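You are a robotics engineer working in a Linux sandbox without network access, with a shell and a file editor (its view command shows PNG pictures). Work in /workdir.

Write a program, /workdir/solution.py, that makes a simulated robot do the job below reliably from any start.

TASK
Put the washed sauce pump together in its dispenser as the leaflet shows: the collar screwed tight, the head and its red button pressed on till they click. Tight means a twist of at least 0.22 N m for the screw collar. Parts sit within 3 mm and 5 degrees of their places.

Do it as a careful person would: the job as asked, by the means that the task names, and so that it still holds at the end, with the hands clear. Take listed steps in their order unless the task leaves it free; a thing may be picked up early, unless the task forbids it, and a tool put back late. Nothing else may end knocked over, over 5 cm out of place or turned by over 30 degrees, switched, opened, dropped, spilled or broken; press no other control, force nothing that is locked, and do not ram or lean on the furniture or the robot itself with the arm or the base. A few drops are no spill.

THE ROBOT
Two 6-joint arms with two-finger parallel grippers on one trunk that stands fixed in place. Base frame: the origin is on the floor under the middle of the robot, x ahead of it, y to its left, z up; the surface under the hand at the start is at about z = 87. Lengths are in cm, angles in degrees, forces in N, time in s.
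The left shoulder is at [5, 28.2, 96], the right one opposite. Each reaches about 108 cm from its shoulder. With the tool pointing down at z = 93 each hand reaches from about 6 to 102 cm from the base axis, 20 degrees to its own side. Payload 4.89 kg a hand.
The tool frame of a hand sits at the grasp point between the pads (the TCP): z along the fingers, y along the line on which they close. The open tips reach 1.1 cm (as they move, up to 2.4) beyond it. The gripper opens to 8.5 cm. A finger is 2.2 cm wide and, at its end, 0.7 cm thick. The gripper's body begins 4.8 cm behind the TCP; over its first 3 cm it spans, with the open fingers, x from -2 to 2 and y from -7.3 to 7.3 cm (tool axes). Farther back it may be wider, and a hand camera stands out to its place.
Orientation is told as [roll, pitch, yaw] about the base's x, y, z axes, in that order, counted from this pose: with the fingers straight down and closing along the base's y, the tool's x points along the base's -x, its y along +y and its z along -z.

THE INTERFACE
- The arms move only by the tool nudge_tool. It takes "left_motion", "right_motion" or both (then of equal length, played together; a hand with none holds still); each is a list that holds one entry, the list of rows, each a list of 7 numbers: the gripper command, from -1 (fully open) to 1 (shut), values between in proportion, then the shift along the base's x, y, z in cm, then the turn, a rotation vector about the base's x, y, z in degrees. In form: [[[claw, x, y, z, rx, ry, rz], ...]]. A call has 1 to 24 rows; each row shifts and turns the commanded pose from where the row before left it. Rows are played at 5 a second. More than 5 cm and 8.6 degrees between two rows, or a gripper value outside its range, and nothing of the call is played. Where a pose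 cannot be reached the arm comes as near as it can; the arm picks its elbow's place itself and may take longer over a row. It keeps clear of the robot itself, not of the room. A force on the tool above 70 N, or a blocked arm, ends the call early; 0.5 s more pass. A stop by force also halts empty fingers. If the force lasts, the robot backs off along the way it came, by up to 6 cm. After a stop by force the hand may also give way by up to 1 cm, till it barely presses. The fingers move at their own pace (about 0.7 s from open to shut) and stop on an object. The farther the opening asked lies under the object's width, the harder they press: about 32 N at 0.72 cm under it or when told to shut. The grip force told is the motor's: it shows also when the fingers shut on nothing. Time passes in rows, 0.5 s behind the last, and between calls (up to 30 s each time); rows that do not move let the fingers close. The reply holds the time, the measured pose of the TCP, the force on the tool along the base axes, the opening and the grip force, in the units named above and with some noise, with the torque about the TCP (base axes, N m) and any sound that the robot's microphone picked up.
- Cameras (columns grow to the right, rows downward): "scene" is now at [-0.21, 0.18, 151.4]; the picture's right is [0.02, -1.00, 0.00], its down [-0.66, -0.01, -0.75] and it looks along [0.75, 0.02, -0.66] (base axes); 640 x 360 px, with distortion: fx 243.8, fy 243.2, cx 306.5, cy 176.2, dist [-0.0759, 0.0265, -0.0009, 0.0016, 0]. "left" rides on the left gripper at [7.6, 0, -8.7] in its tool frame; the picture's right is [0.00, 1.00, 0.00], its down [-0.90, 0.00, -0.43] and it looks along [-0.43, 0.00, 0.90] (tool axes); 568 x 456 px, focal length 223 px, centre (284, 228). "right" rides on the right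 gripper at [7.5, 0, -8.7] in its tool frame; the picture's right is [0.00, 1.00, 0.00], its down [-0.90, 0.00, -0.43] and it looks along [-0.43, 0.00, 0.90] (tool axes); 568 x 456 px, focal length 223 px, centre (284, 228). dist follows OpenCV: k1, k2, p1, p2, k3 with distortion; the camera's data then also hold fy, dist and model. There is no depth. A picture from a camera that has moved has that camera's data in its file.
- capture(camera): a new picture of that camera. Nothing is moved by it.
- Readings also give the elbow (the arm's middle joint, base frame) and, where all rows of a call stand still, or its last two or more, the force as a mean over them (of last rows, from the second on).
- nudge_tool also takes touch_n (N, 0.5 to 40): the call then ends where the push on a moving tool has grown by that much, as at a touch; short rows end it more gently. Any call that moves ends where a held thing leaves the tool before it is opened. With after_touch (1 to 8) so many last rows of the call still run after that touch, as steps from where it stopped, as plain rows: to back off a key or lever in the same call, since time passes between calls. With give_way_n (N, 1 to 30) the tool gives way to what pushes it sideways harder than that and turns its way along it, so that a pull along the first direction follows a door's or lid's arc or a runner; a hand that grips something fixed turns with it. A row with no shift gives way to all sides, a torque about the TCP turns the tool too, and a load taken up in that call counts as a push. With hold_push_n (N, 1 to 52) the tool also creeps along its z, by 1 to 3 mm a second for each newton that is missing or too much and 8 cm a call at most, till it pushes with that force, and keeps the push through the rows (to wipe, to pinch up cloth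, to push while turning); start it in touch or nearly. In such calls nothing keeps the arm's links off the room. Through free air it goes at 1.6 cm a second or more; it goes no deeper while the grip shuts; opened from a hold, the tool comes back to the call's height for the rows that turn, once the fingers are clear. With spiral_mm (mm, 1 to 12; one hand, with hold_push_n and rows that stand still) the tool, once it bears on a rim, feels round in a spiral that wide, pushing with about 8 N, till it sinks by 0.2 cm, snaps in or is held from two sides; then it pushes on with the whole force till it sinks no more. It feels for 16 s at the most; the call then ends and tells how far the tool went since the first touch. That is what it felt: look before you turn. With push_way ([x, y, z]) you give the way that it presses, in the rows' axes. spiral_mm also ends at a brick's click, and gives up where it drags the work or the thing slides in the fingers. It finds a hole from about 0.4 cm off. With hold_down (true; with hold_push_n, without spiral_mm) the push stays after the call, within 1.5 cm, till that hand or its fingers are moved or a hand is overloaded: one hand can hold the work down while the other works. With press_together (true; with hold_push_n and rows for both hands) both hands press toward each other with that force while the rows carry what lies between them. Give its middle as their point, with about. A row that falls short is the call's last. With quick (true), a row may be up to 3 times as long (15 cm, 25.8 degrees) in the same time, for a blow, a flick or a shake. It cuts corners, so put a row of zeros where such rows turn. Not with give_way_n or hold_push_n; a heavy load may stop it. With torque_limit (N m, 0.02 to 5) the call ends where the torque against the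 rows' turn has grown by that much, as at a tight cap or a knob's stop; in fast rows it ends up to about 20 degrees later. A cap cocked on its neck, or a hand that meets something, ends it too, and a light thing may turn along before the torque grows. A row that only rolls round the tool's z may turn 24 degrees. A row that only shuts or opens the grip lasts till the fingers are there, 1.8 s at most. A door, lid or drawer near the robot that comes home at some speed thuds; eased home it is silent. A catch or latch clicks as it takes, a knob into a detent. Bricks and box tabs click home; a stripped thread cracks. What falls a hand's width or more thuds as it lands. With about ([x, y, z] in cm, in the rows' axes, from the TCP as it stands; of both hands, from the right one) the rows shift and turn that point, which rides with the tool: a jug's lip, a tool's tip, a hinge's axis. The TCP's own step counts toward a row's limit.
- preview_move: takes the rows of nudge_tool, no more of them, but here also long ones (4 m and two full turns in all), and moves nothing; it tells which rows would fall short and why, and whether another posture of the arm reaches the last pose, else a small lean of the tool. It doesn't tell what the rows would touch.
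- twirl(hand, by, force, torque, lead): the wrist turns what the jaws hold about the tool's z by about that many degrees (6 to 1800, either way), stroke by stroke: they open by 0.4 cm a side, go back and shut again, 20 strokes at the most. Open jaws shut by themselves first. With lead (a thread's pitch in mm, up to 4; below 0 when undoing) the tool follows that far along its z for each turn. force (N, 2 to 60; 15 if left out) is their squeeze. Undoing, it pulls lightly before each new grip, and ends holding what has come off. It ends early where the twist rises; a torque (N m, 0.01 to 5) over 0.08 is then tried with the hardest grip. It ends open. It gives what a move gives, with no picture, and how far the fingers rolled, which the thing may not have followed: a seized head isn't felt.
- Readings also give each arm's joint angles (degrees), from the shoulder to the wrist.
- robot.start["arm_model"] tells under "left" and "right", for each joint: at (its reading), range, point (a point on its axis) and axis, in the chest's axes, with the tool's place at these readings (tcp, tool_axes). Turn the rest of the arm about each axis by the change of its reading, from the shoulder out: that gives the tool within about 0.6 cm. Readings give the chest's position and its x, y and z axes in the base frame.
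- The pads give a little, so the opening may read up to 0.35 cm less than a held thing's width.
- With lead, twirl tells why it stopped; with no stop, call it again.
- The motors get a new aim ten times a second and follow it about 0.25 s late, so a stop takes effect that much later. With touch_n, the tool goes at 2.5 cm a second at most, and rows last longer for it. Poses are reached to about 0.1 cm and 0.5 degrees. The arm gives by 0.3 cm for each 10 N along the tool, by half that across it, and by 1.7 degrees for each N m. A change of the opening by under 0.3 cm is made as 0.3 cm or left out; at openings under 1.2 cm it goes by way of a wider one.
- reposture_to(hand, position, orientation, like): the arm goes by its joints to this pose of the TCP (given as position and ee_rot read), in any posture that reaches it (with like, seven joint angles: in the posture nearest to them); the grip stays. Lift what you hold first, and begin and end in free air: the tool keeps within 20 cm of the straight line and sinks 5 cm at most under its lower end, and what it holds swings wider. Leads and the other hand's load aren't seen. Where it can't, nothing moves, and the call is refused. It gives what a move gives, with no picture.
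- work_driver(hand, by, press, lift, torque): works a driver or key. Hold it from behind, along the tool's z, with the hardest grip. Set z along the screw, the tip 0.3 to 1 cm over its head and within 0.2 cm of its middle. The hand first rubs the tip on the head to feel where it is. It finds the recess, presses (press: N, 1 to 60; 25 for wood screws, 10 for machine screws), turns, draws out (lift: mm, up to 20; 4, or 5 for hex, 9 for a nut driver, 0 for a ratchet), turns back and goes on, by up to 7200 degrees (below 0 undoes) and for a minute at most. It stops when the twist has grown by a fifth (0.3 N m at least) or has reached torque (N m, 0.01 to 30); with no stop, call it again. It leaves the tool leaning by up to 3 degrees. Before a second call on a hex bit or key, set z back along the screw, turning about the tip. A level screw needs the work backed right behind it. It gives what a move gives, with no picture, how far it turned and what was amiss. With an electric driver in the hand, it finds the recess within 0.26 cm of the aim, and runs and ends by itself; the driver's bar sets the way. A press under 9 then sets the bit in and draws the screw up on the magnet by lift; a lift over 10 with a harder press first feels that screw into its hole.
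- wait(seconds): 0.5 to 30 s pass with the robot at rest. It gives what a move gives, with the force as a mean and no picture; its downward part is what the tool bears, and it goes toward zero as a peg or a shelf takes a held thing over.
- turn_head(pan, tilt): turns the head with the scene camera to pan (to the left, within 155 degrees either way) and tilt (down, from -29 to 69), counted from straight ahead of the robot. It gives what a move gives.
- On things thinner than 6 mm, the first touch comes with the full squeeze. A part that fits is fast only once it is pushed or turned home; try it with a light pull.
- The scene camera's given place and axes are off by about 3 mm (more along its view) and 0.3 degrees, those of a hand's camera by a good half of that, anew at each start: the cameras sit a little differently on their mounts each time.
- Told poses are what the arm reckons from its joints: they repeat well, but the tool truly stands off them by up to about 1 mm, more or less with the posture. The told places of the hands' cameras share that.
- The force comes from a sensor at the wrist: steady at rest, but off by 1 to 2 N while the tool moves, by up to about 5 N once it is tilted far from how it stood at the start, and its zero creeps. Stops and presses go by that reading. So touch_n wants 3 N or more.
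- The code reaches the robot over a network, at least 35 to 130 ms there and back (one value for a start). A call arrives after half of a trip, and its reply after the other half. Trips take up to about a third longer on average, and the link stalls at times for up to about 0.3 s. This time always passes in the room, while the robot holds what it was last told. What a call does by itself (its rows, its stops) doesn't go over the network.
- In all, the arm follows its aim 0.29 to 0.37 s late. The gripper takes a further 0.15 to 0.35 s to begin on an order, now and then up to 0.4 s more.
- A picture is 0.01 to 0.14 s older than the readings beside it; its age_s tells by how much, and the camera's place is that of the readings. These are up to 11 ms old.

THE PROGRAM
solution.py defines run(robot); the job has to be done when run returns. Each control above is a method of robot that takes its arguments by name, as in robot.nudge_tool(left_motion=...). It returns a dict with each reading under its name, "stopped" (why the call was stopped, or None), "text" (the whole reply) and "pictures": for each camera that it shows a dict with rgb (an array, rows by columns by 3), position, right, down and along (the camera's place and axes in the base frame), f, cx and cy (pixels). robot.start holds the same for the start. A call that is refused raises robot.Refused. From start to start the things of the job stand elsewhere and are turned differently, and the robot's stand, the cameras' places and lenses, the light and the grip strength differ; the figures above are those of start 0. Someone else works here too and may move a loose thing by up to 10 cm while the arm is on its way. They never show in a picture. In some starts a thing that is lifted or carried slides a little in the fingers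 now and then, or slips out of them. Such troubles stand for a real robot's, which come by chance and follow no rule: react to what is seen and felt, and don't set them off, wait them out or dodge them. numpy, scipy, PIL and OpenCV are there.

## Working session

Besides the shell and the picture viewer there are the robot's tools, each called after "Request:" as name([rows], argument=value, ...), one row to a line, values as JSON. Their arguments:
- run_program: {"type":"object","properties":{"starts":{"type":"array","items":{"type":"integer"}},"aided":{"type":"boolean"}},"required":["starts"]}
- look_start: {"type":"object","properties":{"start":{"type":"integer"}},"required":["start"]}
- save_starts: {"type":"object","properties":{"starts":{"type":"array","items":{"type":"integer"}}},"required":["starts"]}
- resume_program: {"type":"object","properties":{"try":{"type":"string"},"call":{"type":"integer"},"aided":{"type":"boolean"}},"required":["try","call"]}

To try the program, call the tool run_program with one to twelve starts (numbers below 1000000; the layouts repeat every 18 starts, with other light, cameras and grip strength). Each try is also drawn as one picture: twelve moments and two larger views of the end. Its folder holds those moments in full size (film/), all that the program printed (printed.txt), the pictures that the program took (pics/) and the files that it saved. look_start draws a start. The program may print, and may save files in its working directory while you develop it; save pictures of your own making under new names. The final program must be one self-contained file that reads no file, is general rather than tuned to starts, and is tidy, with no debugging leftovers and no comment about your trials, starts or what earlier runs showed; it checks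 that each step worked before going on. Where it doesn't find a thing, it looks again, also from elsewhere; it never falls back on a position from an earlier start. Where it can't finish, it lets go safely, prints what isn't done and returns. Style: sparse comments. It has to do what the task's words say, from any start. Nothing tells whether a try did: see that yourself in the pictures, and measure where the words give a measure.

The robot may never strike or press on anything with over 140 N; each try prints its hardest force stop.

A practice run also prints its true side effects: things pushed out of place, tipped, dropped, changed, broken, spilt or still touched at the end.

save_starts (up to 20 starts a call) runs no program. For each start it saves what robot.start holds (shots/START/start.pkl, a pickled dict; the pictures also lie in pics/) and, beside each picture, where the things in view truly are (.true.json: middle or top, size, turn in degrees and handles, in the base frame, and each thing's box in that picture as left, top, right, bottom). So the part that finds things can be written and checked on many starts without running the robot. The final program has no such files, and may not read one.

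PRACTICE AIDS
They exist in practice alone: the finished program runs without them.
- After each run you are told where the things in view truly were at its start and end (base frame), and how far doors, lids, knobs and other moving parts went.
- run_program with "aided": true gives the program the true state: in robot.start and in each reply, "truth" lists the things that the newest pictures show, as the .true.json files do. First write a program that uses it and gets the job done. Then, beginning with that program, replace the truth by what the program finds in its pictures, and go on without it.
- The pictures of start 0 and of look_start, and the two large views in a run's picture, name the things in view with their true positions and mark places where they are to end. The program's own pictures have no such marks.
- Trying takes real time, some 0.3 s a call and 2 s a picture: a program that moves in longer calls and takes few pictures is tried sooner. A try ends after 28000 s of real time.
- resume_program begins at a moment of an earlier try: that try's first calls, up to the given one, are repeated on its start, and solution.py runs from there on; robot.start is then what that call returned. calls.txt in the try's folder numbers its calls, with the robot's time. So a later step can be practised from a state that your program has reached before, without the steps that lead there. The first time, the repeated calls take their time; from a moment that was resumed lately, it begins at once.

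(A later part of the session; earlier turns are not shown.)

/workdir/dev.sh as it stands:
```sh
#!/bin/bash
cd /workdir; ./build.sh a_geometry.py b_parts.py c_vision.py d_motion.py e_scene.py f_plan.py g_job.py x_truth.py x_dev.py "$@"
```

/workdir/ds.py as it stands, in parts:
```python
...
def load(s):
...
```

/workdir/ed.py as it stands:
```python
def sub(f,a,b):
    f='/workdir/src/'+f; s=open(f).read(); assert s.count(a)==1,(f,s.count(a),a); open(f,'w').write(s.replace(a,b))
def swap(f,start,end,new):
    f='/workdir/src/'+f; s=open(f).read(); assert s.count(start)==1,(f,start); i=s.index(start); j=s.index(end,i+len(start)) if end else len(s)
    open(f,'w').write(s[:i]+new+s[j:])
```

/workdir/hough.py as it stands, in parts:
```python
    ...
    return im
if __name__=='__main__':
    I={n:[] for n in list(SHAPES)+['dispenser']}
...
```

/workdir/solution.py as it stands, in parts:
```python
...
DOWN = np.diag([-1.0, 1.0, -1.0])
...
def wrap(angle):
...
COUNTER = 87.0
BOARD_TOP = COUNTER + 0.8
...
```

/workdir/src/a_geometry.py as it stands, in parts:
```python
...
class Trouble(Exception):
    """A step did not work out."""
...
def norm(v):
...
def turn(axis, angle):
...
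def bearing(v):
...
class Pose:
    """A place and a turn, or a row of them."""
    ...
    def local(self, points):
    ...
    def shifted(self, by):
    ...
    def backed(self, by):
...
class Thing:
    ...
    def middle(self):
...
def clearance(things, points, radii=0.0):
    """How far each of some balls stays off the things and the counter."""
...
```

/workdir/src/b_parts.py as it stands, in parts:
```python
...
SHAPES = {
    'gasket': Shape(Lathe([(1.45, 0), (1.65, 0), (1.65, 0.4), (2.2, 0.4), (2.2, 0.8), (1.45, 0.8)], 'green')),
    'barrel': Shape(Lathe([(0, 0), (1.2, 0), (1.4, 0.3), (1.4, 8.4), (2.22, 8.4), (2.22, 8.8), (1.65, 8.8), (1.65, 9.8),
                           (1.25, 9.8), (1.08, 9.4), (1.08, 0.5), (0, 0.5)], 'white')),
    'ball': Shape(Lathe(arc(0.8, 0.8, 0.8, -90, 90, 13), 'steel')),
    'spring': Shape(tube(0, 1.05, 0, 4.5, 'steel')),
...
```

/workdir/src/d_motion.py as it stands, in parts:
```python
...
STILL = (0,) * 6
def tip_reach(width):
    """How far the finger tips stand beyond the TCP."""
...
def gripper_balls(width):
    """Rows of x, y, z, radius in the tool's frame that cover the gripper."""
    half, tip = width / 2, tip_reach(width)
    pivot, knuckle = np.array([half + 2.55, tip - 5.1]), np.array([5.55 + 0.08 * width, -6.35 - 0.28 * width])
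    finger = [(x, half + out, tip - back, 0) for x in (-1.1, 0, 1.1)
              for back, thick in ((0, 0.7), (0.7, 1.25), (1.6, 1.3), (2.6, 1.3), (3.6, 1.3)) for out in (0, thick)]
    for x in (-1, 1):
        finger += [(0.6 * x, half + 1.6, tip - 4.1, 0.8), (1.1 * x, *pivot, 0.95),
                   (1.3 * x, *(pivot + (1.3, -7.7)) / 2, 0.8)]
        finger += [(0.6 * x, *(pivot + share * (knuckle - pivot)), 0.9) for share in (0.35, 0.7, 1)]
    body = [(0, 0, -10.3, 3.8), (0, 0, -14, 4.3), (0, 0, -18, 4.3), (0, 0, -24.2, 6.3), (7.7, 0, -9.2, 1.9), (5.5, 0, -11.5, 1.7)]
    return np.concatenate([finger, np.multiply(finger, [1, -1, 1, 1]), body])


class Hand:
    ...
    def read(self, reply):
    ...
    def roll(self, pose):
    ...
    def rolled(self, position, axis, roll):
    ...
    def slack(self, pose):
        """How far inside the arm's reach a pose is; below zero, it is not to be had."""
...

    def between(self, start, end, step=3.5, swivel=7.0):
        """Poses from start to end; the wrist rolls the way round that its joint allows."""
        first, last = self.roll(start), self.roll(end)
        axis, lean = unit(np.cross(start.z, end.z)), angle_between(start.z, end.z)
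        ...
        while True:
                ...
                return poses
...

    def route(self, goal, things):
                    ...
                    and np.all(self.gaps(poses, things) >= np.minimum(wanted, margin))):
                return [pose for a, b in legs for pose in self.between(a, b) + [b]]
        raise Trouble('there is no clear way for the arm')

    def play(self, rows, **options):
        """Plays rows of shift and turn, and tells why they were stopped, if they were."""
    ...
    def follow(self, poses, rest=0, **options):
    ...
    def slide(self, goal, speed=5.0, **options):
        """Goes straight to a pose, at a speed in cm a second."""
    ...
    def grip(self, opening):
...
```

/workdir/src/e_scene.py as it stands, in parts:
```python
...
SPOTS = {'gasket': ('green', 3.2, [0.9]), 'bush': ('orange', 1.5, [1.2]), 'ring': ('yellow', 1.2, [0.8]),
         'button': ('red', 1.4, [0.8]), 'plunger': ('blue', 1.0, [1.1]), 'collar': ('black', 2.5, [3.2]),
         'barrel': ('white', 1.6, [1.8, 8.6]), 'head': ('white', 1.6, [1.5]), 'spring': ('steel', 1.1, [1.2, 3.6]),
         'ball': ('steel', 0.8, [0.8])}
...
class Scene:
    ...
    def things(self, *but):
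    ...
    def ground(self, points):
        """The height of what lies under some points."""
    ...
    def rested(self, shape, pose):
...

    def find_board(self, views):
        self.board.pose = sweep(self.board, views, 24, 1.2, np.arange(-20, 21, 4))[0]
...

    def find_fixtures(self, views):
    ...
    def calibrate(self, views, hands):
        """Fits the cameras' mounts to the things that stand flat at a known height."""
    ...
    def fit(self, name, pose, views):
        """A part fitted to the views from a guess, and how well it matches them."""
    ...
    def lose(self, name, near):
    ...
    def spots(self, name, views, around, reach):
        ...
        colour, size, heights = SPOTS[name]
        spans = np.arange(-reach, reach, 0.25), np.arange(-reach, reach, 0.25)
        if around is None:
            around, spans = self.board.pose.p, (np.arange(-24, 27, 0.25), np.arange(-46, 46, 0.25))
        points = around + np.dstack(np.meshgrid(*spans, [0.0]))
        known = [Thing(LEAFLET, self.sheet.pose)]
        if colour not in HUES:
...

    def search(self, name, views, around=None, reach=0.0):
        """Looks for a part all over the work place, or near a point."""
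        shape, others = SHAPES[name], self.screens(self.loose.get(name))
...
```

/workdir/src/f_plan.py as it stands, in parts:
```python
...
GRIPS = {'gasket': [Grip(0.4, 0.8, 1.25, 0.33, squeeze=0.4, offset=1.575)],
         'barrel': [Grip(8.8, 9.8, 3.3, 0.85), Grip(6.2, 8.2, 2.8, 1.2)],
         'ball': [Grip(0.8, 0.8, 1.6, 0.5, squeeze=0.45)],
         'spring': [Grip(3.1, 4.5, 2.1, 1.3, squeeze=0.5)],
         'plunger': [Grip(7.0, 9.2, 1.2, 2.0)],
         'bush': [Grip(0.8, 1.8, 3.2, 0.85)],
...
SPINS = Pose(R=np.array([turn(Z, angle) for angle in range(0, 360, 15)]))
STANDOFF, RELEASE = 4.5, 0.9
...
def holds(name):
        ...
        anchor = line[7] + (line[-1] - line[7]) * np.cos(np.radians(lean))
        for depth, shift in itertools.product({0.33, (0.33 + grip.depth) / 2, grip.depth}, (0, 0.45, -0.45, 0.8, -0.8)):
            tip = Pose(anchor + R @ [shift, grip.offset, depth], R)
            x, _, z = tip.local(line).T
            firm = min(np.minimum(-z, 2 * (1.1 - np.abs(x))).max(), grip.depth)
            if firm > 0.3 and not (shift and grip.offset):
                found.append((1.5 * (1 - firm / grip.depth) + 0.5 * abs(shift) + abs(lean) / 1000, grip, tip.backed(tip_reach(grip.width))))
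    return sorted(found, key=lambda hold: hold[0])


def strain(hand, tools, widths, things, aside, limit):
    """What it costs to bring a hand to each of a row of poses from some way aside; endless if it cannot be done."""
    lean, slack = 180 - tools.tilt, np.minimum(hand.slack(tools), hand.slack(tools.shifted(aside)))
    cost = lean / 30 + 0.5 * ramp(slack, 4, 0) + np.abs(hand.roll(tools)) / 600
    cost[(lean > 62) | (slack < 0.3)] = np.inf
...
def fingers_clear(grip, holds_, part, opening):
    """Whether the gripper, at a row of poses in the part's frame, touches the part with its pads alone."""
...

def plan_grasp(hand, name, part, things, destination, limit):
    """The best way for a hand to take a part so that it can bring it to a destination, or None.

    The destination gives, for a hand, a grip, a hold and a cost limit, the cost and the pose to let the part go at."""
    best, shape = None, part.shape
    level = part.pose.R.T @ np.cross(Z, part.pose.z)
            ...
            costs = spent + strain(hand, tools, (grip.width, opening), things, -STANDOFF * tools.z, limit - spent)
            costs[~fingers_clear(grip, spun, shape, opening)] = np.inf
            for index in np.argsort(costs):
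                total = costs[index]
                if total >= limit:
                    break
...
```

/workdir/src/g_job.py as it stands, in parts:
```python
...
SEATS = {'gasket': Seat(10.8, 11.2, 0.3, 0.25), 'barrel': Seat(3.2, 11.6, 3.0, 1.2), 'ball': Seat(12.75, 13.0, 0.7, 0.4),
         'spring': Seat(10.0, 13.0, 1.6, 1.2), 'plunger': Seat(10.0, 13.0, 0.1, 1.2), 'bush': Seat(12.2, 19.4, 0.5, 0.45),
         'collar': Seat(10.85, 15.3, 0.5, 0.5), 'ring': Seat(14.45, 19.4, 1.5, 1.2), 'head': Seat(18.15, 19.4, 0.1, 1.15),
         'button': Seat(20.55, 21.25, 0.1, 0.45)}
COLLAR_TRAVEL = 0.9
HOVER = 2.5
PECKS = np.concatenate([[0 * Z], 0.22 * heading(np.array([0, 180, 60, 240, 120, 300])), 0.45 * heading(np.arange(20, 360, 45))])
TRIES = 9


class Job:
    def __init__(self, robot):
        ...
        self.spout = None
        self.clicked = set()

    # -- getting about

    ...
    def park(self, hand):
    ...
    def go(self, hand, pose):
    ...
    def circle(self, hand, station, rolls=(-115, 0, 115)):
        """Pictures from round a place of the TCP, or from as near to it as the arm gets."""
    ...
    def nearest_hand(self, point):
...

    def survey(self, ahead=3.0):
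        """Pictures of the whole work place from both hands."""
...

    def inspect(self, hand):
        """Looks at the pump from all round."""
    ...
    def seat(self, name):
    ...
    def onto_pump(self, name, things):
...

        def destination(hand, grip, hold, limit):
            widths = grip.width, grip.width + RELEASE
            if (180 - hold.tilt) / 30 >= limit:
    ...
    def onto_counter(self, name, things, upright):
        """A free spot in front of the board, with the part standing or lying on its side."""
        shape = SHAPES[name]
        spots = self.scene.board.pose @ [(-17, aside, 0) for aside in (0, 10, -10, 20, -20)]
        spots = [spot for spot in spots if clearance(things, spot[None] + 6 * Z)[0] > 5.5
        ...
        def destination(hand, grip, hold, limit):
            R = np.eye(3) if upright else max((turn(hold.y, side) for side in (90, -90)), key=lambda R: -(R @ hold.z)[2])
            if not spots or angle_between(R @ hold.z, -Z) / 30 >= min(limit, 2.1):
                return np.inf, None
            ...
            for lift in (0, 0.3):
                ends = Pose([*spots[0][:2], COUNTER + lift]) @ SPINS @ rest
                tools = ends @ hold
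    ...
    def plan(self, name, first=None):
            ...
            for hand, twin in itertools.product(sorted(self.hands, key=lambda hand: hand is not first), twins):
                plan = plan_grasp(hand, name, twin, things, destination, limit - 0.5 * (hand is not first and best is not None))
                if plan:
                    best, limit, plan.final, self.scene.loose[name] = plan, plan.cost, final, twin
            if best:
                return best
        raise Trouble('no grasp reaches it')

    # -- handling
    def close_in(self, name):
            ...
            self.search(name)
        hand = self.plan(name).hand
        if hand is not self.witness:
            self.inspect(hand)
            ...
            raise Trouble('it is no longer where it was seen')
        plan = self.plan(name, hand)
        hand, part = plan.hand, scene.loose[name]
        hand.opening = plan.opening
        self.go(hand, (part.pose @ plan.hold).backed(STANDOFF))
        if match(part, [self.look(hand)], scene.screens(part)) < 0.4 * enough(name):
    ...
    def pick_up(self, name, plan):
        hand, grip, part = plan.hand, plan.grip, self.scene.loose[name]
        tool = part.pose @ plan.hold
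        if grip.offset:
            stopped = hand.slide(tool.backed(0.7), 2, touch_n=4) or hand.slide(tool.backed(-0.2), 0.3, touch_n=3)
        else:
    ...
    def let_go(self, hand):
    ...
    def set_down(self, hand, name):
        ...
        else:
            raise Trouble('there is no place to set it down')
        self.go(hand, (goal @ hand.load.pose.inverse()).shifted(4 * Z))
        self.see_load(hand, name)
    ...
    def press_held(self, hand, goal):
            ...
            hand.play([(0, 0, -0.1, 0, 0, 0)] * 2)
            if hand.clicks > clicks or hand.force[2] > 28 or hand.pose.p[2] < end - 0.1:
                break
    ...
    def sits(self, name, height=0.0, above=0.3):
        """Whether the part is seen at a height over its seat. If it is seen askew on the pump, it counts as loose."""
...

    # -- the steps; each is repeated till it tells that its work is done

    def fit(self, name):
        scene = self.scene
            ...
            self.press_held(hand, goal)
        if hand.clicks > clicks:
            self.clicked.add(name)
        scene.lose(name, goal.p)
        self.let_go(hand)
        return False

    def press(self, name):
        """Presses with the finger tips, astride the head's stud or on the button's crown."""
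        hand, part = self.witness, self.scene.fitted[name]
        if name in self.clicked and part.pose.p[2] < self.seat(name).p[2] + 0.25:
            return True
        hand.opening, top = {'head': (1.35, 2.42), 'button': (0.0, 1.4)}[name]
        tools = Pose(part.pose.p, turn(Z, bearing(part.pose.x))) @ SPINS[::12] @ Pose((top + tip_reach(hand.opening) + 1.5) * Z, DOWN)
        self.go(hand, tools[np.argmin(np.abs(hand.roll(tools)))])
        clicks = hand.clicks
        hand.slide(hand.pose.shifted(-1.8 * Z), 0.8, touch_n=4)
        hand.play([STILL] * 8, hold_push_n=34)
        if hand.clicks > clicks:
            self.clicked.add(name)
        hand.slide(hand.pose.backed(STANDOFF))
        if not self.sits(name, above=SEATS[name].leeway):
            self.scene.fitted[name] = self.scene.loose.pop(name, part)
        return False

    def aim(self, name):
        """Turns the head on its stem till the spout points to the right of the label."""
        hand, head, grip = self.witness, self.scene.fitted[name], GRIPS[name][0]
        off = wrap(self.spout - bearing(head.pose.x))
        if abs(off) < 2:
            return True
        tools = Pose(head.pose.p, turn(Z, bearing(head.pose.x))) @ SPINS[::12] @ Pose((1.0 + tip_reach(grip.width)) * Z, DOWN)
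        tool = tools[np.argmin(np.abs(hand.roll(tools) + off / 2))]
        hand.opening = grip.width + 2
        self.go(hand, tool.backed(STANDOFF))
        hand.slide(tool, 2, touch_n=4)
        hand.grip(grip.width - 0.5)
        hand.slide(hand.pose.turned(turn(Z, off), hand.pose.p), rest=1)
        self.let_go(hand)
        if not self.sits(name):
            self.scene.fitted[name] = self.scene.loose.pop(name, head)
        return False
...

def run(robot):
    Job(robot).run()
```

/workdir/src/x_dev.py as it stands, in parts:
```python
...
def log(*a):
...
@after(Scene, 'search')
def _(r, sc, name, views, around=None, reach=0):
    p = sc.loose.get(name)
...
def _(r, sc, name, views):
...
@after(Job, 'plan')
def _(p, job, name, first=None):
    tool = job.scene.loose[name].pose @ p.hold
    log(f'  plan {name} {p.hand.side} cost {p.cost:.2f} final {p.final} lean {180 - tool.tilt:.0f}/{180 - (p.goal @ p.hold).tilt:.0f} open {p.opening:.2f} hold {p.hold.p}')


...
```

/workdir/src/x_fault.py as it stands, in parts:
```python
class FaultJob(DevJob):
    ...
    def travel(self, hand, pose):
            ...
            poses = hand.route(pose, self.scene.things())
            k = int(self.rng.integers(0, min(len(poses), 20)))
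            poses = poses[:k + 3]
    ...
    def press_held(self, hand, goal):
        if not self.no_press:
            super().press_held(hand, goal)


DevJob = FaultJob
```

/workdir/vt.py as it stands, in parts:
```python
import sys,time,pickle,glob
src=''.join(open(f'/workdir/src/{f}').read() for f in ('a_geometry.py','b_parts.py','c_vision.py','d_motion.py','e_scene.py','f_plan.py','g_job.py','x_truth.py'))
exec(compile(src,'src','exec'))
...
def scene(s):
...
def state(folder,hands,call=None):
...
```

```bash
cd /workdir; cp -r src /workdir/v/src_ctx4; cat > e1.py <<'E'
from ed import *
sub('d_motion.py', """    body = [(0, 0, -10.3, 3.8), (0, 0, -14, 4.3), (0, 0, -18, 4.3), (0, 0, -24.2, 6.3), (7.7, 0, -9.2, 1.9), (5.5, 0, -11.5, 1.7)]
""", """    body = [(0, 0, -10.3, 3.8), (0, 0, -14, 4.3), (0, 0, -18, 4.3), (0, 0, -24.2, 6.3), (7.7, 0, -9.2, 1.9), (5.5, 0, -11.5, 1.7)]
    body += [(-4.5, y, z, 1.3) for y in (-0.8, 0.8) for z in (-9.1, -11.2)]
""")
sub('f_plan.py', """        for depth, shift in itertools.product({0.33, (0.33 + grip.depth) / 2, grip.depth}, (0, 0.45, -0.45, 0.8, -0.8)):
""", """        for depth, shift in itertools.product({0.15, 0.33, (0.33 + grip.depth) / 2, grip.depth}, (0, 0.45, -0.45, 0.8, -0.8)):
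""")
sub('f_plan.py', """            if firm > 0.3 and not (shift and grip.offset):
                found.append((1.5 * (1 - firm / grip.depth) + 0.5 * abs(shift) + abs(lean) / 1000, grip, tip.backed(tip_reach(grip.width))))
""", """            if firm > 0.14 and not (shift and grip.offset):
                cost = 1.5 * (1 - firm / grip.depth) + 2.5 * (firm < 0.3) + 0.5 * abs(shift) + abs(lean) / 1000
                found.append((cost, grip, tip.backed(tip_reach(grip.width))))
""")
sub('f_plan.py', "def plan_grasp(hand, name, part, things, destination, limit):", "def plan_grasp(hand, name, part, things, destination, limit, tried):")
sub('f_plan.py', """    The destination gives, for a hand, a grip, a hold and a cost limit, the cost and the pose to let the part go at.\"\"\"""",
"""    The destination gives, for a hand, a grip, a hold and a cost limit, the cost and the pose to let the part go at.
    Poses of the tool like those already tried cost more.\"\"\"""")
sub('f_plan.py', """            costs[~fingers_clear(grip, spun, shape, opening)] = np.inf
""", """            costs[~fingers_clear(grip, spun, shape, opening)] = np.inf
            for tool in tried:
                costs += 1.2 * ((norm(tools.p - tool.p) < 1.5) & (tools.x @ tool.x + tools.y @ tool.y > 1.85))
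""")
sub('g_job.py', """        self.clicked = set()
""", """        self.clicked = set()
        self.tried = []  # where the fingers have reached for a part
""")
sub('g_job.py', """                plan = plan_grasp(hand, name, twin, things, destination, limit - 0.5 * (hand is not first and best is not None))
""", """                change = 0.5 * (hand is not first and best is not None)
                plan = plan_grasp(hand, name, twin, things, destination, limit - change, self.tried)
""")
sub('g_job.py', """                return best
        raise Trouble('no grasp reaches it')
""", """                return best
        return None
""")
sub('g_job.py', """        hand = self.plan(name).hand
        if hand is not self.witness:""", """        plan = self.plan(name)
        hand = plan.hand if plan else self.nearest_hand(scene.loose[name].middle + 5 * Z)
        if hand is not self.witness:""")
sub('g_job.py', """        plan = self.plan(name, hand)
        hand, part""", """        plan = self.plan(name, hand)
        if not plan:
            raise Trouble('no grasp reaches it')
        hand, part""")
sub('g_job.py', """        tool = part.pose @ plan.hold
        if grip.offset:""", """        tool = part.pose @ plan.hold
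        self.tried.append(tool)
        if grip.offset:""")
sub('g_job.py', "hand.force[2] > 28", "hand.force[2] > 34")
sub('x_dev.py', """def _(p, job, name, first=None):
""", """def _(p, job, name, first=None):
    if not p:
        return log('  plan', name, None)
""")
E
python3 e1.py; cat > t19.py <<'E'
# Monte Carlo: share of random resting places from which a grasp is found
from vt import *
import multiprocessing as mp
class R:
    start=pickle.load(open(sorted(glob.glob('/workdir/shots/*/start.pkl'))[0],'rb'))
ORDER=list(SEATS)
REST={'gasket':[0,180],'barrel':[85],'ball':[0],'spring':[90],'plunger':[93],'bush':[0,180],'collar':[0,180,90],'ring':[0,0,90],'head':[0,'side','back'],'button':[0,165]}
def one(k):
    rng=np.random.default_rng(k); name=ORDER[k%10]
    job=Job(R); folder=sorted(glob.glob('/workdir/runs/02[01]_*'))[rng.integers(18)].split('/')[-1]
    sc=job.scene=state(folder+'/',job.hands) if False else None
    D=pickle.load(open(sorted(glob.glob(f'/workdir/runs/{folder}/state*.pkl'))[0],'rb')); sc=job.scene=Scene()
    for t,p in zip((sc.board,sc.dispenser,sc.sheet),D['fix']): t.pose=Pose(*p)
    sc.loose={n:Thing(SHAPES[n],Pose(*p)) for n,p in D['loose'].items() if ORDER.index(n)>ORDER.index(name)}
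    job.spout=-90
    for n in ORDER[:ORDER.index(name)]:
        if n not in('ball','spring'): sc.fitted[n]=Thing(SHAPES[n],job.seat(n).shifted(-0.9*Z*(n=='collar')))
    shape=SHAPES[name]
    while True:
        r=REST[name][rng.integers(len(REST[name]))]
        r={'side':95*rng.choice([-1,1]),'back':148*rng.choice([-1,1])}.get(r,r)
        Rm=turn(Z,rng.uniform(0,360))@turn(X,r)
        at=sc.board.pose@[rng.uniform(-22,20),rng.uniform(-32,32),0]
        pose=Pose(at-Rm@shape.middle,Rm); pts=pose@shape.skin
        if norm((pts-sc.dispenser.pose.p)[:,:2]).min()<5.1: continue
        g=sc.ground(pts)
        pose=sc.rested(shape,pose); part=Thing(shape,pose)
        if abs(sc.ground(part.middle[None])[0]-(pose@shape.skin)[:,2].min())>0.05: continue
        if clearance(sc.things(),pose@shape.skin).min()>-0.03: break
    sc.loose[name]=part; t=time.time()
    p=job.plan(name)
    return name,r,sc.board.pose.local(part.middle)[:2].round(1),p and (round(p.cost,1),p.final),time.time()-t,folder,round(bearing(Rm[:,2] if r%180 else Rm[:,0]))
if __name__=='__main__':
    res=mp.Pool(8).map(one,range(int(sys.argv[1])),1)
    for n in ORDER:
        r=[x for x in res if x[0]==n]
        print(n,len(r),'direct',sum(bool(x[3] and x[3][1]) for x in r),'via',sum(bool(x[3] and not x[3][1]) for x in r),'none',sum(not x[3] for x in r),'cost>4',sum(bool(x[3] and x[3][0]>4) for x in r),'t max %.1f'%max(x[4] for x in r))
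        for x in r:
            if not x[3]: print('    ',x[1],x[2],x[5],x[6])
E
nproc; OMP_NUM_THREADS=1 timeout 550 python3 t19.py 500
```

```text
2
```

```bash
cd /workdir; pkill -f t19.py; sed -i 's/mp.Pool(8)/mp.Pool(2)/' t19.py; cat > t19b.py <<'E'
from t19 import *
for k in range(20):
    t=time.time(); r=one(k); print(r,round(time.time()-t,1),flush=True)
E
OMP_NUM_THREADS=1 timeout 300 python3 t19b.py
```

```text
('gasket', 180, array([-21.3,  20. ]), None, 1.3322677612304688, '021_start7', 15) 1.3
('barrel', 85, array([19.2, 29.5]), (np.float64(4.4), True), 10.105927228927612, '021_start11', 85) 10.1
('ball', 0, array([-18.1,   6.4]), (np.float64(0.0), True), 0.04096651077270508, '021_start7', -67) 0.0
('spring', 90, array([  2.5, -26. ]), (np.float64(4.5), True), 9.78036880493164, '021_start2', -162) 9.8
('plunger', 93, array([-18.6,   6.9]), (np.float64(5.0), True), 4.467043876647949, '021_start17', -99) 4.5
('bush', 0, array([-20. ,  31.9]), (np.float64(0.0), True), 0.04006028175354004, '021_start15', 16) 0.0
('collar', 0, array([  6.6, -24.1]), (np.float64(0.0), True), 0.0408787727355957, '021_start11', 119) 0.0
('ring', 0, array([-12.5, -12.8]), (np.float64(0.1), True), 0.042549848556518555, '021_start9', -81) 0.0
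('head', 0, array([11.1, 23.7]), (np.float64(0.3), True), 0.03780412673950195, '021_start15', 115) 0.0
('button', 165, array([-20.9,  -4. ]), (np.float64(2.8), False), 8.353221654891968, '021_start10', -119) 8.4
('gasket', 180, array([-15.7,   0.8]), None, 1.3461847305297852, '021_start17', -62) 1.3
('barrel', 85, array([-20.8, -22.5]), (np.float64(3.2), True), 4.931496858596802, '020_start3', 127) 4.9
('ball', 0, array([-14.5,  -9.6]), (np.float64(0.0), True), 0.021511077880859375, '021_start14', 68) 0.0
('spring', 90, array([-21.9,  26.3]), (np.float64(4.4), True), 10.468604564666748, '021_start8', 131) 10.5
('plunger', 93, array([-19.3,   9.4]), (np.float64(5.2), True), 4.61724853515625, '020_start3', 179) 4.6
('bush', 180, array([-20.1,   4.6]), (np.float64(3.9), False), 12.360544919967651, '021_start8', 124) 12.4
('collar', 180, array([-7.4,  7.8]), (np.float64(3.2), False), 11.692725896835327, '021_start12', 34) 11.7
('ring', 0, array([  8.9, -31. ]), (np.float64(0.2), True), 0.02072453498840332, '021_start17', -140) 0.0
('head', np.int64(-95), array([-18.5,  30.1]), (np.float64(4.5), True), 7.520915269851685, '021_start8', -169) 7.5
('button', 0, array([-19.5, -12.1]), (np.float64(0.0), True), 0.07187151908874512, '021_start13', 99) 0.1
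```

```bash
cd /workdir; cat > e2.py <<'E'
from ed import *
sub('d_motion.py', "                return [pose for a, b in legs for pose in self.between(a, b) + [b]]",
"                pace = (1.6, 5) if self.load else (3.5, 7)\n                return [pose for a, b in legs for pose in self.between(a, b, *pace) + [b]]")
sub('d_motion.py', "def between(self, start, end, step=3.5, swivel=7.0):", "def between(self, start, end, step, swivel):")

sub('e_scene.py', """    def find_board(self, views):""", """    def free_spot(self, name):
        \"\"\"A place on the counter, in front of the board, to set a part down at.\"\"\"
        spots = self.board.pose @ [(-17, aside, COUNTER - BOARD_TOP) for aside in (0, 10, -10, 20, -20)]
        others = [part for other, part in self.loose.items() if other != name]
        return max(spots, key=lambda spot: min([8.0] + [norm((spot - part.middle)[:2]) for part in others]))

    def find_board(self, views):""")
sub('e_scene.py', """        spans = np.arange(-reach, reach, 0.25), np.arange(-reach, reach, 0.25)
        if around is None:
            around, spans = self.board.pose.p, (np.arange(-24, 27, 0.25), np.arange(-46, 46, 0.25))
        points = around + np.dstack(np.meshgrid(*spans, [0.0]))
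""", """        points = around + np.dstack(np.meshgrid(*[np.arange(-span, span, 0.25) for span in reach], [0.0]))
""")
sub('e_scene.py', """    def search(self, name, views, around=None, reach=0.0):
        \"\"\"Looks for a part all over the work place, or near a point.\"\"\"""", """    def search(self, name, views, around, reach=(25.5, 46)):
        \"\"\"Looks for a part within a reach, ahead and aside, round a point.\"\"\"""")
sub('x_dev.py', "def _(r, sc, name, views, around=None, reach=0):", "def _(r, sc, name, views, around, reach=0):")

sub('f_plan.py', """    lean, slack = 180 - tools.tilt, np.minimum(hand.slack(tools), hand.slack(tools.shifted(aside)))
""", """    lean, slack = 180 - tools.tilt, np.min([hand.slack(near) for near in (tools, tools.shifted(aside), tools.backed(STANDOFF))], 0)
""")

swap('g_job.py', "    def survey(self, ahead=3.0):", "    def inspect(self, hand):", '''    def survey(self, ahead):
        """Pictures from both hands of a broad strip of the work place, and that strip's middle."""
        views = []
        for hand in sorted(self.hands, key=lambda hand: hand in self.parked):
            for aside in (27, 8):
                views += self.circle(hand, self.scene.board.pose @ [ahead, hand.sign * aside, 23])
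        return views, self.scene.board.pose @ [ahead - 1.5, 0, 0]

    def search(self, name):
        """Looks for a part round where it was last, then all over the counter."""
        clue = self.scene.clues.get(name)
        if clue is not None:
            station = np.array([*clue[:2], COUNTER + 24])
            if self.scene.search(name, self.circle(self.nearest_hand(station), station), clue, (14, 14)):
                return
        if not any(self.scene.search(name, *self.survey(ahead)) for ahead in (3, -12, -27)):
            raise Trouble('it is not to be seen')

''')
swap('g_job.py', """        shape = SHAPES[name]
        spots = self.scene.board""", "        def destination(hand, grip, hold, limit):\n            R = np.eye(3)", """        shape, spot = SHAPES[name], self.scene.free_spot(name)

""")
sub('g_job.py', "if not spots or angle_between", "if angle_between")
sub('g_job.py', "ends = Pose([*spots[0][:2], COUNTER + lift]) @ SPINS @ rest", "ends = Pose(spot + lift * Z) @ SPINS @ rest")
sub('g_job.py', """            raise Trouble('there is no place to set it down')
""", """            part = hand.carried
            goal = self.scene.rested(part.shape, part.pose.shifted(self.scene.free_spot(name) - part.middle))
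""")
swap('g_job.py', "    # -- the steps; each", "    def fit(self, name):", '''    def still_sits(self, name, **where):
        """Whether a fitted part is seen in its seat; it stays counted as fitted."""
        part = self.scene.fitted[name]
        seated = self.sits(name, **where)
        if not seated:
            self.scene.fitted[name] = self.scene.loose.pop(name, part)
        return seated

    # -- the steps; each is repeated till it tells that its work is done

    def locate(self, _):
        scene = self.scene
        self.find_board()
        views, middle = self.survey(3)
        scene.find_fixtures(views)
        scene.calibrate(views, self.hands)
        for name in SPOTS:
            scene.search(name, views, middle)
        scene.calibrate(views, self.hands)
        return True

''')
swap('g_job.py', "        if hand.clicks > clicks:\n            self.clicked.add(name)\n        scene.lose", "def run(robot):", '''        if hand.clicks > clicks:
            self.pressed.add(name)
        scene.lose(name, goal.p)
        self.let_go(hand)
        return False

    def press(self, name):
        """Presses with the finger tips, astride the head's stud or on the button's crown."""
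        hand, part = self.witness, self.scene.fitted[name]
        if name in self.pressed and part.pose.p[2] < self.seat(name).p[2] + 0.25:
            return True
        hand.opening, top = {'head': (1.35, 2.42), 'button': (0.0, 1.4)}[name]
        tools = Pose(part.pose.p, turn(Z, bearing(part.pose.x))) @ SPINS[::12] @ Pose((top + tip_reach(hand.opening) + 1.5) * Z, DOWN)
        self.go(hand, tools[np.argmin(np.abs(hand.roll(tools)))])
        hand.slide(hand.pose.shifted(-1.8 * Z), 0.8, touch_n=4)
        hand.play([STILL] * 8, hold_push_n=34)
        self.pressed.add(name)
        hand.slide(hand.pose.backed(STANDOFF))
        if not self.still_sits(name):
            raise Trouble('it is not seen pressed home')
        return False

    def aim(self, name):
        """Turns the head on its stem till the spout points to the right of the label."""
        hand, head, grip = self.witness, self.scene.fitted[name], GRIPS[name][0]
        off = wrap(self.spout - bearing(head.pose.x))
        if abs(off) < 2.5:
            return True
        tools = Pose(head.pose.p, turn(Z, bearing(head.pose.x))) @ SPINS[::12] @ Pose((1.0 + tip_reach(grip.width)) * Z, DOWN)
        tool = tools[np.argmin(np.abs(hand.roll(tools) + off / 2))]
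        hand.opening = grip.width + 2
        self.go(hand, tool.backed(STANDOFF))
        hand.slide(tool, 2, touch_n=4)
        hand.grip(grip.width - 0.5)
        hand.slide(hand.pose.turned(turn(Z, off), hand.pose.p), rest=1)
        self.let_go(hand)
        self.still_sits(name)
        return False

    def check(self, name):
        if not self.still_sits(name):
            raise Trouble('it is not seen in its seat')
        return self.aim(name)

    def screw(self, name):
        """Turns the collar on in strokes till the twist rises, then tightens it in small steps."""
        hand, grip = self.witness, GRIPS[name][0]
        station = hand.rolled(self.seat(name).p + (3.3 - COLLAR_TRAVEL + tip_reach(grip.width)) * Z, -Z, 130)

        def straddle():
            hand.opening = grip.width + 1.2
            self.go(hand, station.backed(5))
            hand.slide(station, 2.5, touch_n=6)
        straddle()
        turned, twist = 0.0, 0.0
        for _ in range(8):
            hand.grip(0)
            if abs(hand.width - grip.width) > 0.4:
                raise Trouble('the fingers did not close on it')
            rest, step = hand.torque[2], 20 if turned < 800 else 8
            if hand.play([(0, 0, -PITCH * step / 360, 0, 0, -step)] * (240 // step), torque_limit=0.12):
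                for _ in range(20):
                    hand.play([(0, 0, 0, 0, 0, -1.5), STILL, STILL])
                    twist = hand.torque[2] - rest
                    if twist > TIGHT + 0.06:
                        break
            if twist > TIGHT:
                break
            back = hand.roll(station) - hand.roll(hand.pose)
            turned += back
            hand.grip(grip.width + 1.2)
            hand.play([(0, 0, 0, 0, 0, back / 12)] * 12)
            hand.slide(station)
        self.let_go(hand)
        if self.still_sits(name, height=-COLLAR_TRAVEL):
            return twist > TIGHT
        if twist > TIGHT:  # tight but not down: it is cocked, and has to come off its thread again
            straddle()
            hand.read(self.robot.twirl(hand=hand.side, by=-400, force=30, torque=1.0, lead=-10 * PITCH))
            self.let_go(hand)
        raise Trouble('it is not seen screwed down')

    def withdraw(self, _):
        for hand in self.hands:
            self.park(hand)
        return True

    def recover(self, name):
        """Frees the hands after a trouble; a part that is still held is set down."""
        for hand in self.hands:
            if hand.load and hand.holding:
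                self.set_down(hand, name)
            elif hand not in self.parked:
                if hand.load:
                    self.scene.lose(name, hand.pose.p)
                self.let_go(hand)

    def insist(self, step, name):
        """Repeats a step till it is done, or till the same trouble has stopped it too often."""
        troubles = []
        for _ in range(16):
            try:
                if self.troubled:
                    self.recover(name)
                self.troubled = False
                if step(name):
                    return True
            except (Trouble, self.robot.Refused) as trouble:
                print(f'{name}: {trouble}')
                self.troubled = True
                troubles.append(str(trouble))
                if troubles.count(troubles[-1]) > 4:
                    break
        return False

    def run(self):
        after = {'collar': [self.screw], 'head': [self.press, self.aim], 'button': [self.press]}
        steps = [(step, name) for name in SEATS for step in (self.fit, *after.get(name, []))]
        steps = [(self.locate, 'parts'), *steps, (self.check, 'head')]
        while steps and self.insist(*steps[0]):
            del steps[0]
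        if not self.insist(self.withdraw, steps[0][1] if steps else 'hands'):
            steps.append((self.withdraw, 'hands'))
        print('Not done: ' + ', '.join(f'{step.__name__} the {name}' for step, name in steps) if steps else 'Done.')


''')
sub('g_job.py', "        self.clicked = set()\n", "        self.pressed = set()  # the parts that have clicked or had the full push\n        self.troubled = False\n")
sub('g_job.py', "COLLAR_TRAVEL = 0.9\n", "COLLAR_TRAVEL, PITCH = 0.9, 0.3\nTIGHT = 0.3  # N m\n")
sub('g_job.py', "TRIES = 9\n", "")

sub('x_fault.py', """        if not self.no_press:
            super().press_held(hand, goal)
""", """        if not self.no_press:
            return super().press_held(hand, goal)
        for _ in range(14):
            hand.play([(0, 0, -0.1, 0, 0, 0)] * 2)
            if hand.force[2] > (11 if self.now == 'head' else 3):
                break
        hand.play([(0, 0, max(hand.force[2] - 2, 0) / 90, 0, 0, 0)] * 3)
""")
sub('x_fault.py', "k = int(self.rng.integers(0, min(len(poses), 20)))", "k = int(self.rng.integers(0, len(poses)))\n            if k > 18:\n                hand.follow(poses[:k - 10]); poses = poses[k - 10:]; k = 10")
E
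python3 e2.py; cat > src/x_cfg.py <<'E'


SEED = 2
P_DROP = {'*': 0.0, 'ball': 0.7}
P_SKEW = 0.7
P_PRESS = 0.8
E
./dev.sh x_cfg.py x_fault.py; python3 -m pyflakes solution.py 2>&1 | head; grep -n "take_stock\|clicked\|TRIES" solution.py
```

```text
python3.13: No module named pyflakes
1076:        self.pressed = set()  # the parts that have clicked or had the full push
```

Request:
run_program(starts=[106,107,108,109,110,111], aided=true)

```text
start 106: the program ran to its end; ended at 1466 s after 646 calls; force stops 0; side effects: none; picture: runs/025_start106/film.png
truly, at the start (base frame, cm): neck gasket middle [66.5, 10.5, 88.7], turned -90.0 degrees; pump barrel middle [75.0, 10.5, 92.7], turned -90.0 degrees; valve ball middle [71.1, 20.5, 88.6], turned 142.0 degrees; return spring middle [60.6, 15.4, 90.0], turned 13.0 degrees; pump plunger middle [75.0, -19.5, 92.5], turned -90.0 degrees; guide bush middle [79.8, 0.4, 88.7], turned 33.0 degrees; portion ring middle [76.2, -37.3, 87.6], turned 14.0 degrees; screw collar middle [66.9, -20.9, 90.1], turned 44.0 degrees; pump head middle [76.7, -27.9, 89.3], turned 28.0 degrees; push button middle [57.6, 5.2, 88.5], turned 165.0 degrees; sauce dispenser middle [66.0, -5.5, 93.4], turned -90.0 degrees; sauce pump parts board middle [69.0, -5.5, 88.6], turned -90.0 degrees; sanitiser spray middle [90.0, -40.5, 100.5], turned -30.0 degrees
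truly, at the end (base frame, cm): pump plunger middle [65.9, -5.5, 102.5], turned -72.0 degrees; portion ring middle [65.9, -5.4, 102.9], turned 101.0 degrees; screw collar middle [66.0, -5.5, 100.0], turned 37.0 degrees; pump head middle [65.9, -8.1, 107.5], turned -91.0 degrees; push button middle [65.9, -5.4, 109.2], turned 161.0 degrees
truly, parts that move: detergent pump head slides from 0 (shut) to 18 (open) mm: -0 at the start, -0 to -0 on the way, -0 at the end; sanitiser spray trigger turns from 0 (shut) to 20 (open) degrees: -0 at the start, -0 to -0 on the way, -0 at the end
barrel: it slipped out of the fingers
  (call 112)
barrel: it does not go on
  (call 202)
DROP ball call 262 [ 3. 17. 16.]
ball: it slipped out of the fingers
  (call 263)
spring: it slipped out of the fingers
  (call 302)
Done.

start 107: the program ran to its end; ended at 1150 s after 502 calls; force stops 0; side effects: none; picture: runs/025_start107/film.png
truly, at the start (base frame, cm): neck gasket middle [61.5, 15.5, 88.7], turned -90.0 degrees; pump barrel middle [69.9, 12.0, 92.7], turned -123.0 degrees; valve ball middle [68.9, 20.1, 88.6], turned 99.0 degrees; return spring middle [52.5, 26.7, 90.0], turned -121.0 degrees; pump plunger middle [70.0, -14.5, 92.5], turned -90.0 degrees; guide bush middle [61.5, -11.5, 88.8], turned -90.0 degrees; portion ring middle [70.3, -29.3, 88.4], turned -48.0 degrees; screw collar middle [71.9, -2.4, 90.1], turned -100.0 degrees; pump head middle [52.9, -15.8, 89.3], turned -87.0 degrees; push button middle [58.2, 9.6, 88.5], turned -174.0 degrees; sanitiser spray trigger middle [81.8, -33.7, 109.5], turned to -0.0 degrees (shut 0.0, open 20.0); sauce dispenser middle [61.0, -0.5, 93.4], turned -90.0 degrees; sanitiser spray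 middle [85.0, -35.5, 100.5], turned -30.0 degrees; sauce pump parts board middle [64.0, -0.5, 88.6], turned -90.0 degrees; dish cloth middle [66.0, -54.5, 87.1], its own corners [[54.1, -42.7, 87.4], [54.1, -66.4, 87.2], [77.9, -66.4, 87.1], [77.9, -42.6, 87.3]], 100% lying open
truly, at the end (base frame, cm): portion ring middle [61.0, -0.6, 102.9], turned -11.0 degrees; screw collar middle [61.0, -0.5, 100.0], turned -104.0 degrees; pump head middle [61.0, -3.3, 107.5], turned -90.0 degrees; push button middle [61.0, -0.6, 109.2], turned -161.0 degrees; dish cloth middle [66.0, -54.5, 87.1], its own corners [[54.1, -42.7, 87.4], [54.1, -66.4, 87.2], [77.9, -66.4, 87.1], [77.9, -42.6, 87.3]], 100% lying open; dinner plate middle [66.0, 60.5, 88.2], turned 180.0 degrees
truly, parts that move: sanitiser spray trigger turns from 0 (shut) to 20 (open) degrees: -0 at the start, -0 to -0 on the way, -0 at the end; detergent pump head slides from 0 (shut) to 18 (open) mm: -0 at the start, -0 to -0 on the way, -0 at the end
Done.

start 108: the program ran to its end; ended at 1079 s after 429 calls; force stops 0; side effects: none; picture: runs/025_start108/film.png
truly, at the start (base frame, cm): neck gasket middle [66.5, 20.5, 88.7], turned -90.0 degrees; pump barrel middle [75.9, 5.9, 92.7], turned 170.0 degrees; valve ball middle [55.6, 25.8, 87.8], turned 91.0 degrees; return spring middle [83.3, 18.2, 88.0], turned 93.0 degrees; pump plunger middle [75.0, -9.5, 92.5], turned -90.0 degrees; guide bush middle [83.4, 4.6, 87.9], turned 83.0 degrees; portion ring middle [71.1, -29.7, 87.6], turned -162.0 degrees; screw collar middle [64.9, -12.1, 90.1], turned 171.0 degrees; pump head middle [82.2, -15.4, 88.8], turned 86.0 degrees; push button middle [57.3,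 15.7, 88.5], turned -125.0 degrees; sauce dispenser middle [66.0, 4.5, 93.4], turned -90.0 degrees; sauce pump parts board middle [69.0, 4.5, 88.6], turned -90.0 degrees; sanitiser spray middle [90.0, -30.5, 100.5], turned -30.0 degrees; dish cloth middle [71.0, -49.5, 87.1], its own corners [[59.1, -37.7, 87.4], [59.1, -61.4, 87.2], [82.9, -61.4, 87.1], [82.9, -37.6, 87.3]], 100% lying open
truly, at the end (base frame, cm): portion ring middle [66.0, 4.4, 102.9], turned -129.0 degrees; screw collar middle [66.0, 4.5, 100.0], turned 179.0 degrees; pump head middle [66.0, 1.8, 107.5], turned -91.0 degrees; push button middle [66.0, 4.4, 109.0], turned -125.0 degrees
truly, parts that move: sanitiser spray trigger turns from 0 (shut) to 20 (open) degrees: -0 at the start, -0 to -0 on the way, -0 at the end; detergent pump head slides from 0 (shut) to 18 (open) mm: -0 at the start, -0 to -0 on the way, -0 at the end
DROP ball call 98 [-11.  21.  14.]
ball: it slipped out of the fingers
  (call 99)
Done.

start 109: the program ran to its end; ended at 1002 s after 450 calls; force stops 0; side effects: none; picture: runs/025_start109/film.png
truly, at the start (base frame, cm): neck gasket middle [56.5, 15.5, 88.7], turned -90.0 degrees; pump barrel middle [65.0, 15.5, 92.7], turned -90.0 degrees; valve ball middle [50.3, 14.0, 88.6], turned -155.0 degrees; return spring middle [73.4, 22.9, 88.0], turned 89.0 degrees; pump plunger middle [65.0, -14.5, 92.5], turned -90.0 degrees; guide bush middle [70.4, -9.9, 88.7], turned -169.0 degrees; portion ring middle [74.5, -27.1, 87.6], turned -102.0 degrees; screw collar middle [56.5, -19.3, 90.1], turned -90.0 degrees; pump head middle [65.0, -23.7, 89.7], turned -90.0 degrees; push button middle [46.3, 1.6, 88.2], turned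 103.0 degrees; sanitiser spray trigger middle [76.8, -33.7, 109.5], turned to -0.0 degrees (shut 0.0, open 20.0); sauce dispenser middle [56.0, -0.5, 93.4], turned -90.0 degrees; sauce pump parts board middle [59.0, -0.5, 88.6], turned -90.0 degrees; sanitiser spray middle [80.0, -35.5, 100.5], turned -30.0 degrees; striped glass cloth middle [86.6, 39.8, 120.9], its own corners [[96.3, 43.2, 118.6], [91.8, 29.4, 119.2], [91.8, 30.2, 121.6], [73.7, 50.9, 122.2]], 25% lying open; sauce pump leaflet middle [85.9, 6.8, 100.3], turned -90.0 degrees
truly, at the end (base frame, cm): neck gasket middle [55.9, -0.5, 99.0], turned -97.0 degrees; pump barrel middle [55.9, -0.5, 95.9], turned -114.0 degrees; valve ball middle [42.7, 75.7, 87.3], turned -116.0 degrees; return spring middle [73.4, 22.9, 88.0], turned 89.0 degrees; pump plunger middle [65.0, -14.5, 92.5], turned -90.0 degrees; guide bush middle [70.4, -9.9, 88.7], turned -169.0 degrees; portion ring middle [74.5, -27.1, 87.6], turned -102.0 degrees; screw collar middle [56.5, -19.3, 90.1], turned -90.0 degrees; pump head middle [65.0, -23.7, 89.7], turned -90.0 degrees; push button middle [46.3, 1.6, 88.2], turned 104.0 degrees; dish cloth middle [61.0, -54.5, 87.1], its own corners [[49.1, -42.7, 87.4], [49.1, -66.4, 87.2], [72.9, -66.4, 87.1], [72.9, -42.6, 87.3]], 100% lying open; dinner plate middle [61.0, 60.5, 88.2], turned 180.0 degrees; sanitiser spray trigger middle [76.8, -33.7, 109.5], turned to -0.0 degrees (shut 0.0, open 20.0)
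truly, parts that move: sanitiser spray trigger turns from 0 (shut) to 20 (open) degrees: -0 at the start, -0 to -0 on the way, -0 at the end
barrel: it does not go on
  (call 183)
DROP ball call 226 [-1.  3. 18.]
ball: it slipped out of the fingers
  (call 227)
ball: it is no longer where it was seen
  (call 270)
ball: it is no longer where it was seen
  (call 311)
ball: it is no longer where it was seen
  (call 357)
ball: it is no longer where it was seen
  (call 402)
ball: it is no longer where it was seen
  (call 447)
Not done: fit the ball, fit the spring, fit the plunger, fit the bush, fit the collar, screw the collar, fit the ring, fit the head, press the head, aim the head, fit the button, press the button, check the head

start 110: the program ran to its end; ended at 1188 s after 522 calls; force stops 0; side effects: pump gasket on the floor; picture: runs/025_start110/film.png
truly, at the start (base frame, cm): neck gasket middle [56.5, 5.5, 88.7], turned -90.0 degrees; pump barrel middle [65.0, 5.5, 92.7], turned -90.0 degrees; valve ball middle [69.7, 15.5, 88.6], turned -134.0 degrees; return spring middle [51.8, 14.0, 90.0], turned -130.0 degrees; pump plunger middle [65.0, -24.5, 92.5], turned -90.0 degrees; guide bush middle [68.5, -13.3, 88.7], turned 129.0 degrees; portion ring middle [72.4, -37.0, 87.6], turned 149.0 degrees; screw collar middle [58.1, -27.6, 90.1], turned -13.0 degrees; pump head middle [65.0, -33.7, 89.7], turned -90.0 degrees; push button middle [71.5, 0.3, 88.3], turned -21.0 degrees; sanitiser spray trigger middle [76.8, -43.7, 109.5], turned to -0.0 degrees (shut 0.0, open 20.0); sauce dispenser middle [56.0, -10.5, 93.4], turned -90.0 degrees; sauce pump parts board middle [59.0, -10.5, 88.6], turned -90.0 degrees
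truly, at the end (base frame, cm): pump barrel middle [65.0, 5.5, 92.7], turned -90.0 degrees; return spring middle [51.8, 14.0, 90.0], turned -130.0 degrees; pump plunger middle [65.0, -24.5, 92.5], turned -90.0 degrees; guide bush middle [68.5, -13.3, 88.7], turned 129.0 degrees; portion ring middle [72.4, -37.0, 87.6], turned 149.0 degrees; screw collar middle [58.1, -27.6, 90.1], turned -13.0 degrees; pump head middle [65.0, -33.7, 89.7], turned -90.0 degrees; push button middle [71.5, 0.3, 88.3], turned -21.0 degrees; dinner plate middle [61.0, 50.5, 88.2], turned -180.0 degrees; sanitiser spray trigger middle [76.8, -43.7, 109.5], turned to -0.0 degrees (shut 0.0, open 20.0); dish cloth middle [61.0, -64.5, 87.1], its own corners [[49.1, -52.7, 87.4], [49.1, -76.4, 87.2], [73.0, -76.4, 87.1], [73.0, -52.6, 87.3]], 100% lying open
truly, parts that move: sanitiser spray trigger turns from 0 (shut) to 20 (open) degrees: -0 at the start, -0 to -0 on the way, -0 at the end
gasket: it is not to be seen
  (call 145)
gasket: it is not to be seen
  (call 239)
gasket: it is not to be seen
  (call 334)
gasket: it is not to be seen
  (call 425)
gasket: it is not to be seen
  (call 519)
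Not done: fit the gasket, fit the barrel, fit the ball, fit the spring, fit the plunger, fit the bush, fit the collar, screw the collar, fit the ring, fit the head, press the head, aim the head, fit the button, press the button, check the head

start 111: the program ran to its end; ended at 1249 s after 528 calls; force stops 0; side effects: none; picture: runs/025_start111/film.png
truly, at the start (base frame, cm): neck gasket middle [56.5, 15.5, 88.7], turned -90.0 degrees; pump barrel middle [64.1, 12.4, 92.7], turned -35.0 degrees; valve ball middle [48.4, 28.1, 88.6], turned 116.0 degrees; return spring middle [61.2, 23.6, 90.0], turned 113.0 degrees; pump plunger middle [65.0, -14.5, 92.5], turned -90.0 degrees; guide bush middle [73.4, -17.5, 87.9], turned 66.0 degrees; portion ring middle [68.4, -33.7, 87.6], turned -86.0 degrees; screw collar middle [56.6, -12.0, 90.1], turned 116.0 degrees; pump head middle [57.8, -22.4, 89.3], turned 89.0 degrees; push button middle [50.5, 9.5, 88.5], turned -90.0 degrees; sanitiser spray trigger middle [76.8, -33.7, 109.5], turned to -0.0 degrees (shut 0.0, open 20.0); sanitiser spray middle [80.0, -35.5, 100.5], turned -30.0 degrees; dish cloth middle [61.0, -54.5, 87.1], its own corners [[49.1, -42.7, 87.4], [49.1, -66.4, 87.2], [72.9, -66.4, 87.1], [72.9, -42.6, 87.3]], 100% lying open; sauce dispenser middle [56.0, -0.5, 93.4], turned -90.0 degrees; steel scourer middle [85.0, -17.5, 89.1]; washing-up liquid middle [93.0, -27.5, 98.2], turned -90.0 degrees
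truly, at the end (base frame, cm): portion ring middle [55.9, -0.5, 102.9], turned -79.0 degrees; screw collar middle [56.0, -0.4, 100.0], turned 20.0 degrees; pump head middle [55.9, -3.1, 107.5], turned -90.0 degrees; push button middle [55.9, -0.5, 109.2], turned -84.0 degrees; dish cloth middle [61.0, -54.5, 87.1], its own corners [[49.1, -42.7, 87.4], [49.1, -66.4, 87.2], [72.9, -66.4, 87.1], [72.9, -42.6, 87.3]], 100% lying open; dinner plate middle [61.0, 60.5, 88.2], turned 180.0 degrees; sanitiser spray trigger middle [76.8, -33.7, 109.5], turned to -0.0 degrees (shut 0.0, open 20.0)
truly, parts that move: sanitiser spray trigger turns from 0 (shut) to 20 (open) degrees: -0 at the start, -0 to -0 on the way, -0 at the end; detergent pump head slides from 0 (shut) to 18 (open) mm: -0 at the start, -0 to -0 on the way, -0 at the end
DROP ball call 98 [-6. 21. 15.]
ball: it slipped out of the fingers
  (call 99)
collar: it slipped out of the fingers
  (call 242)
head: it is no longer where it was seen
  (call 413)
Done.
```

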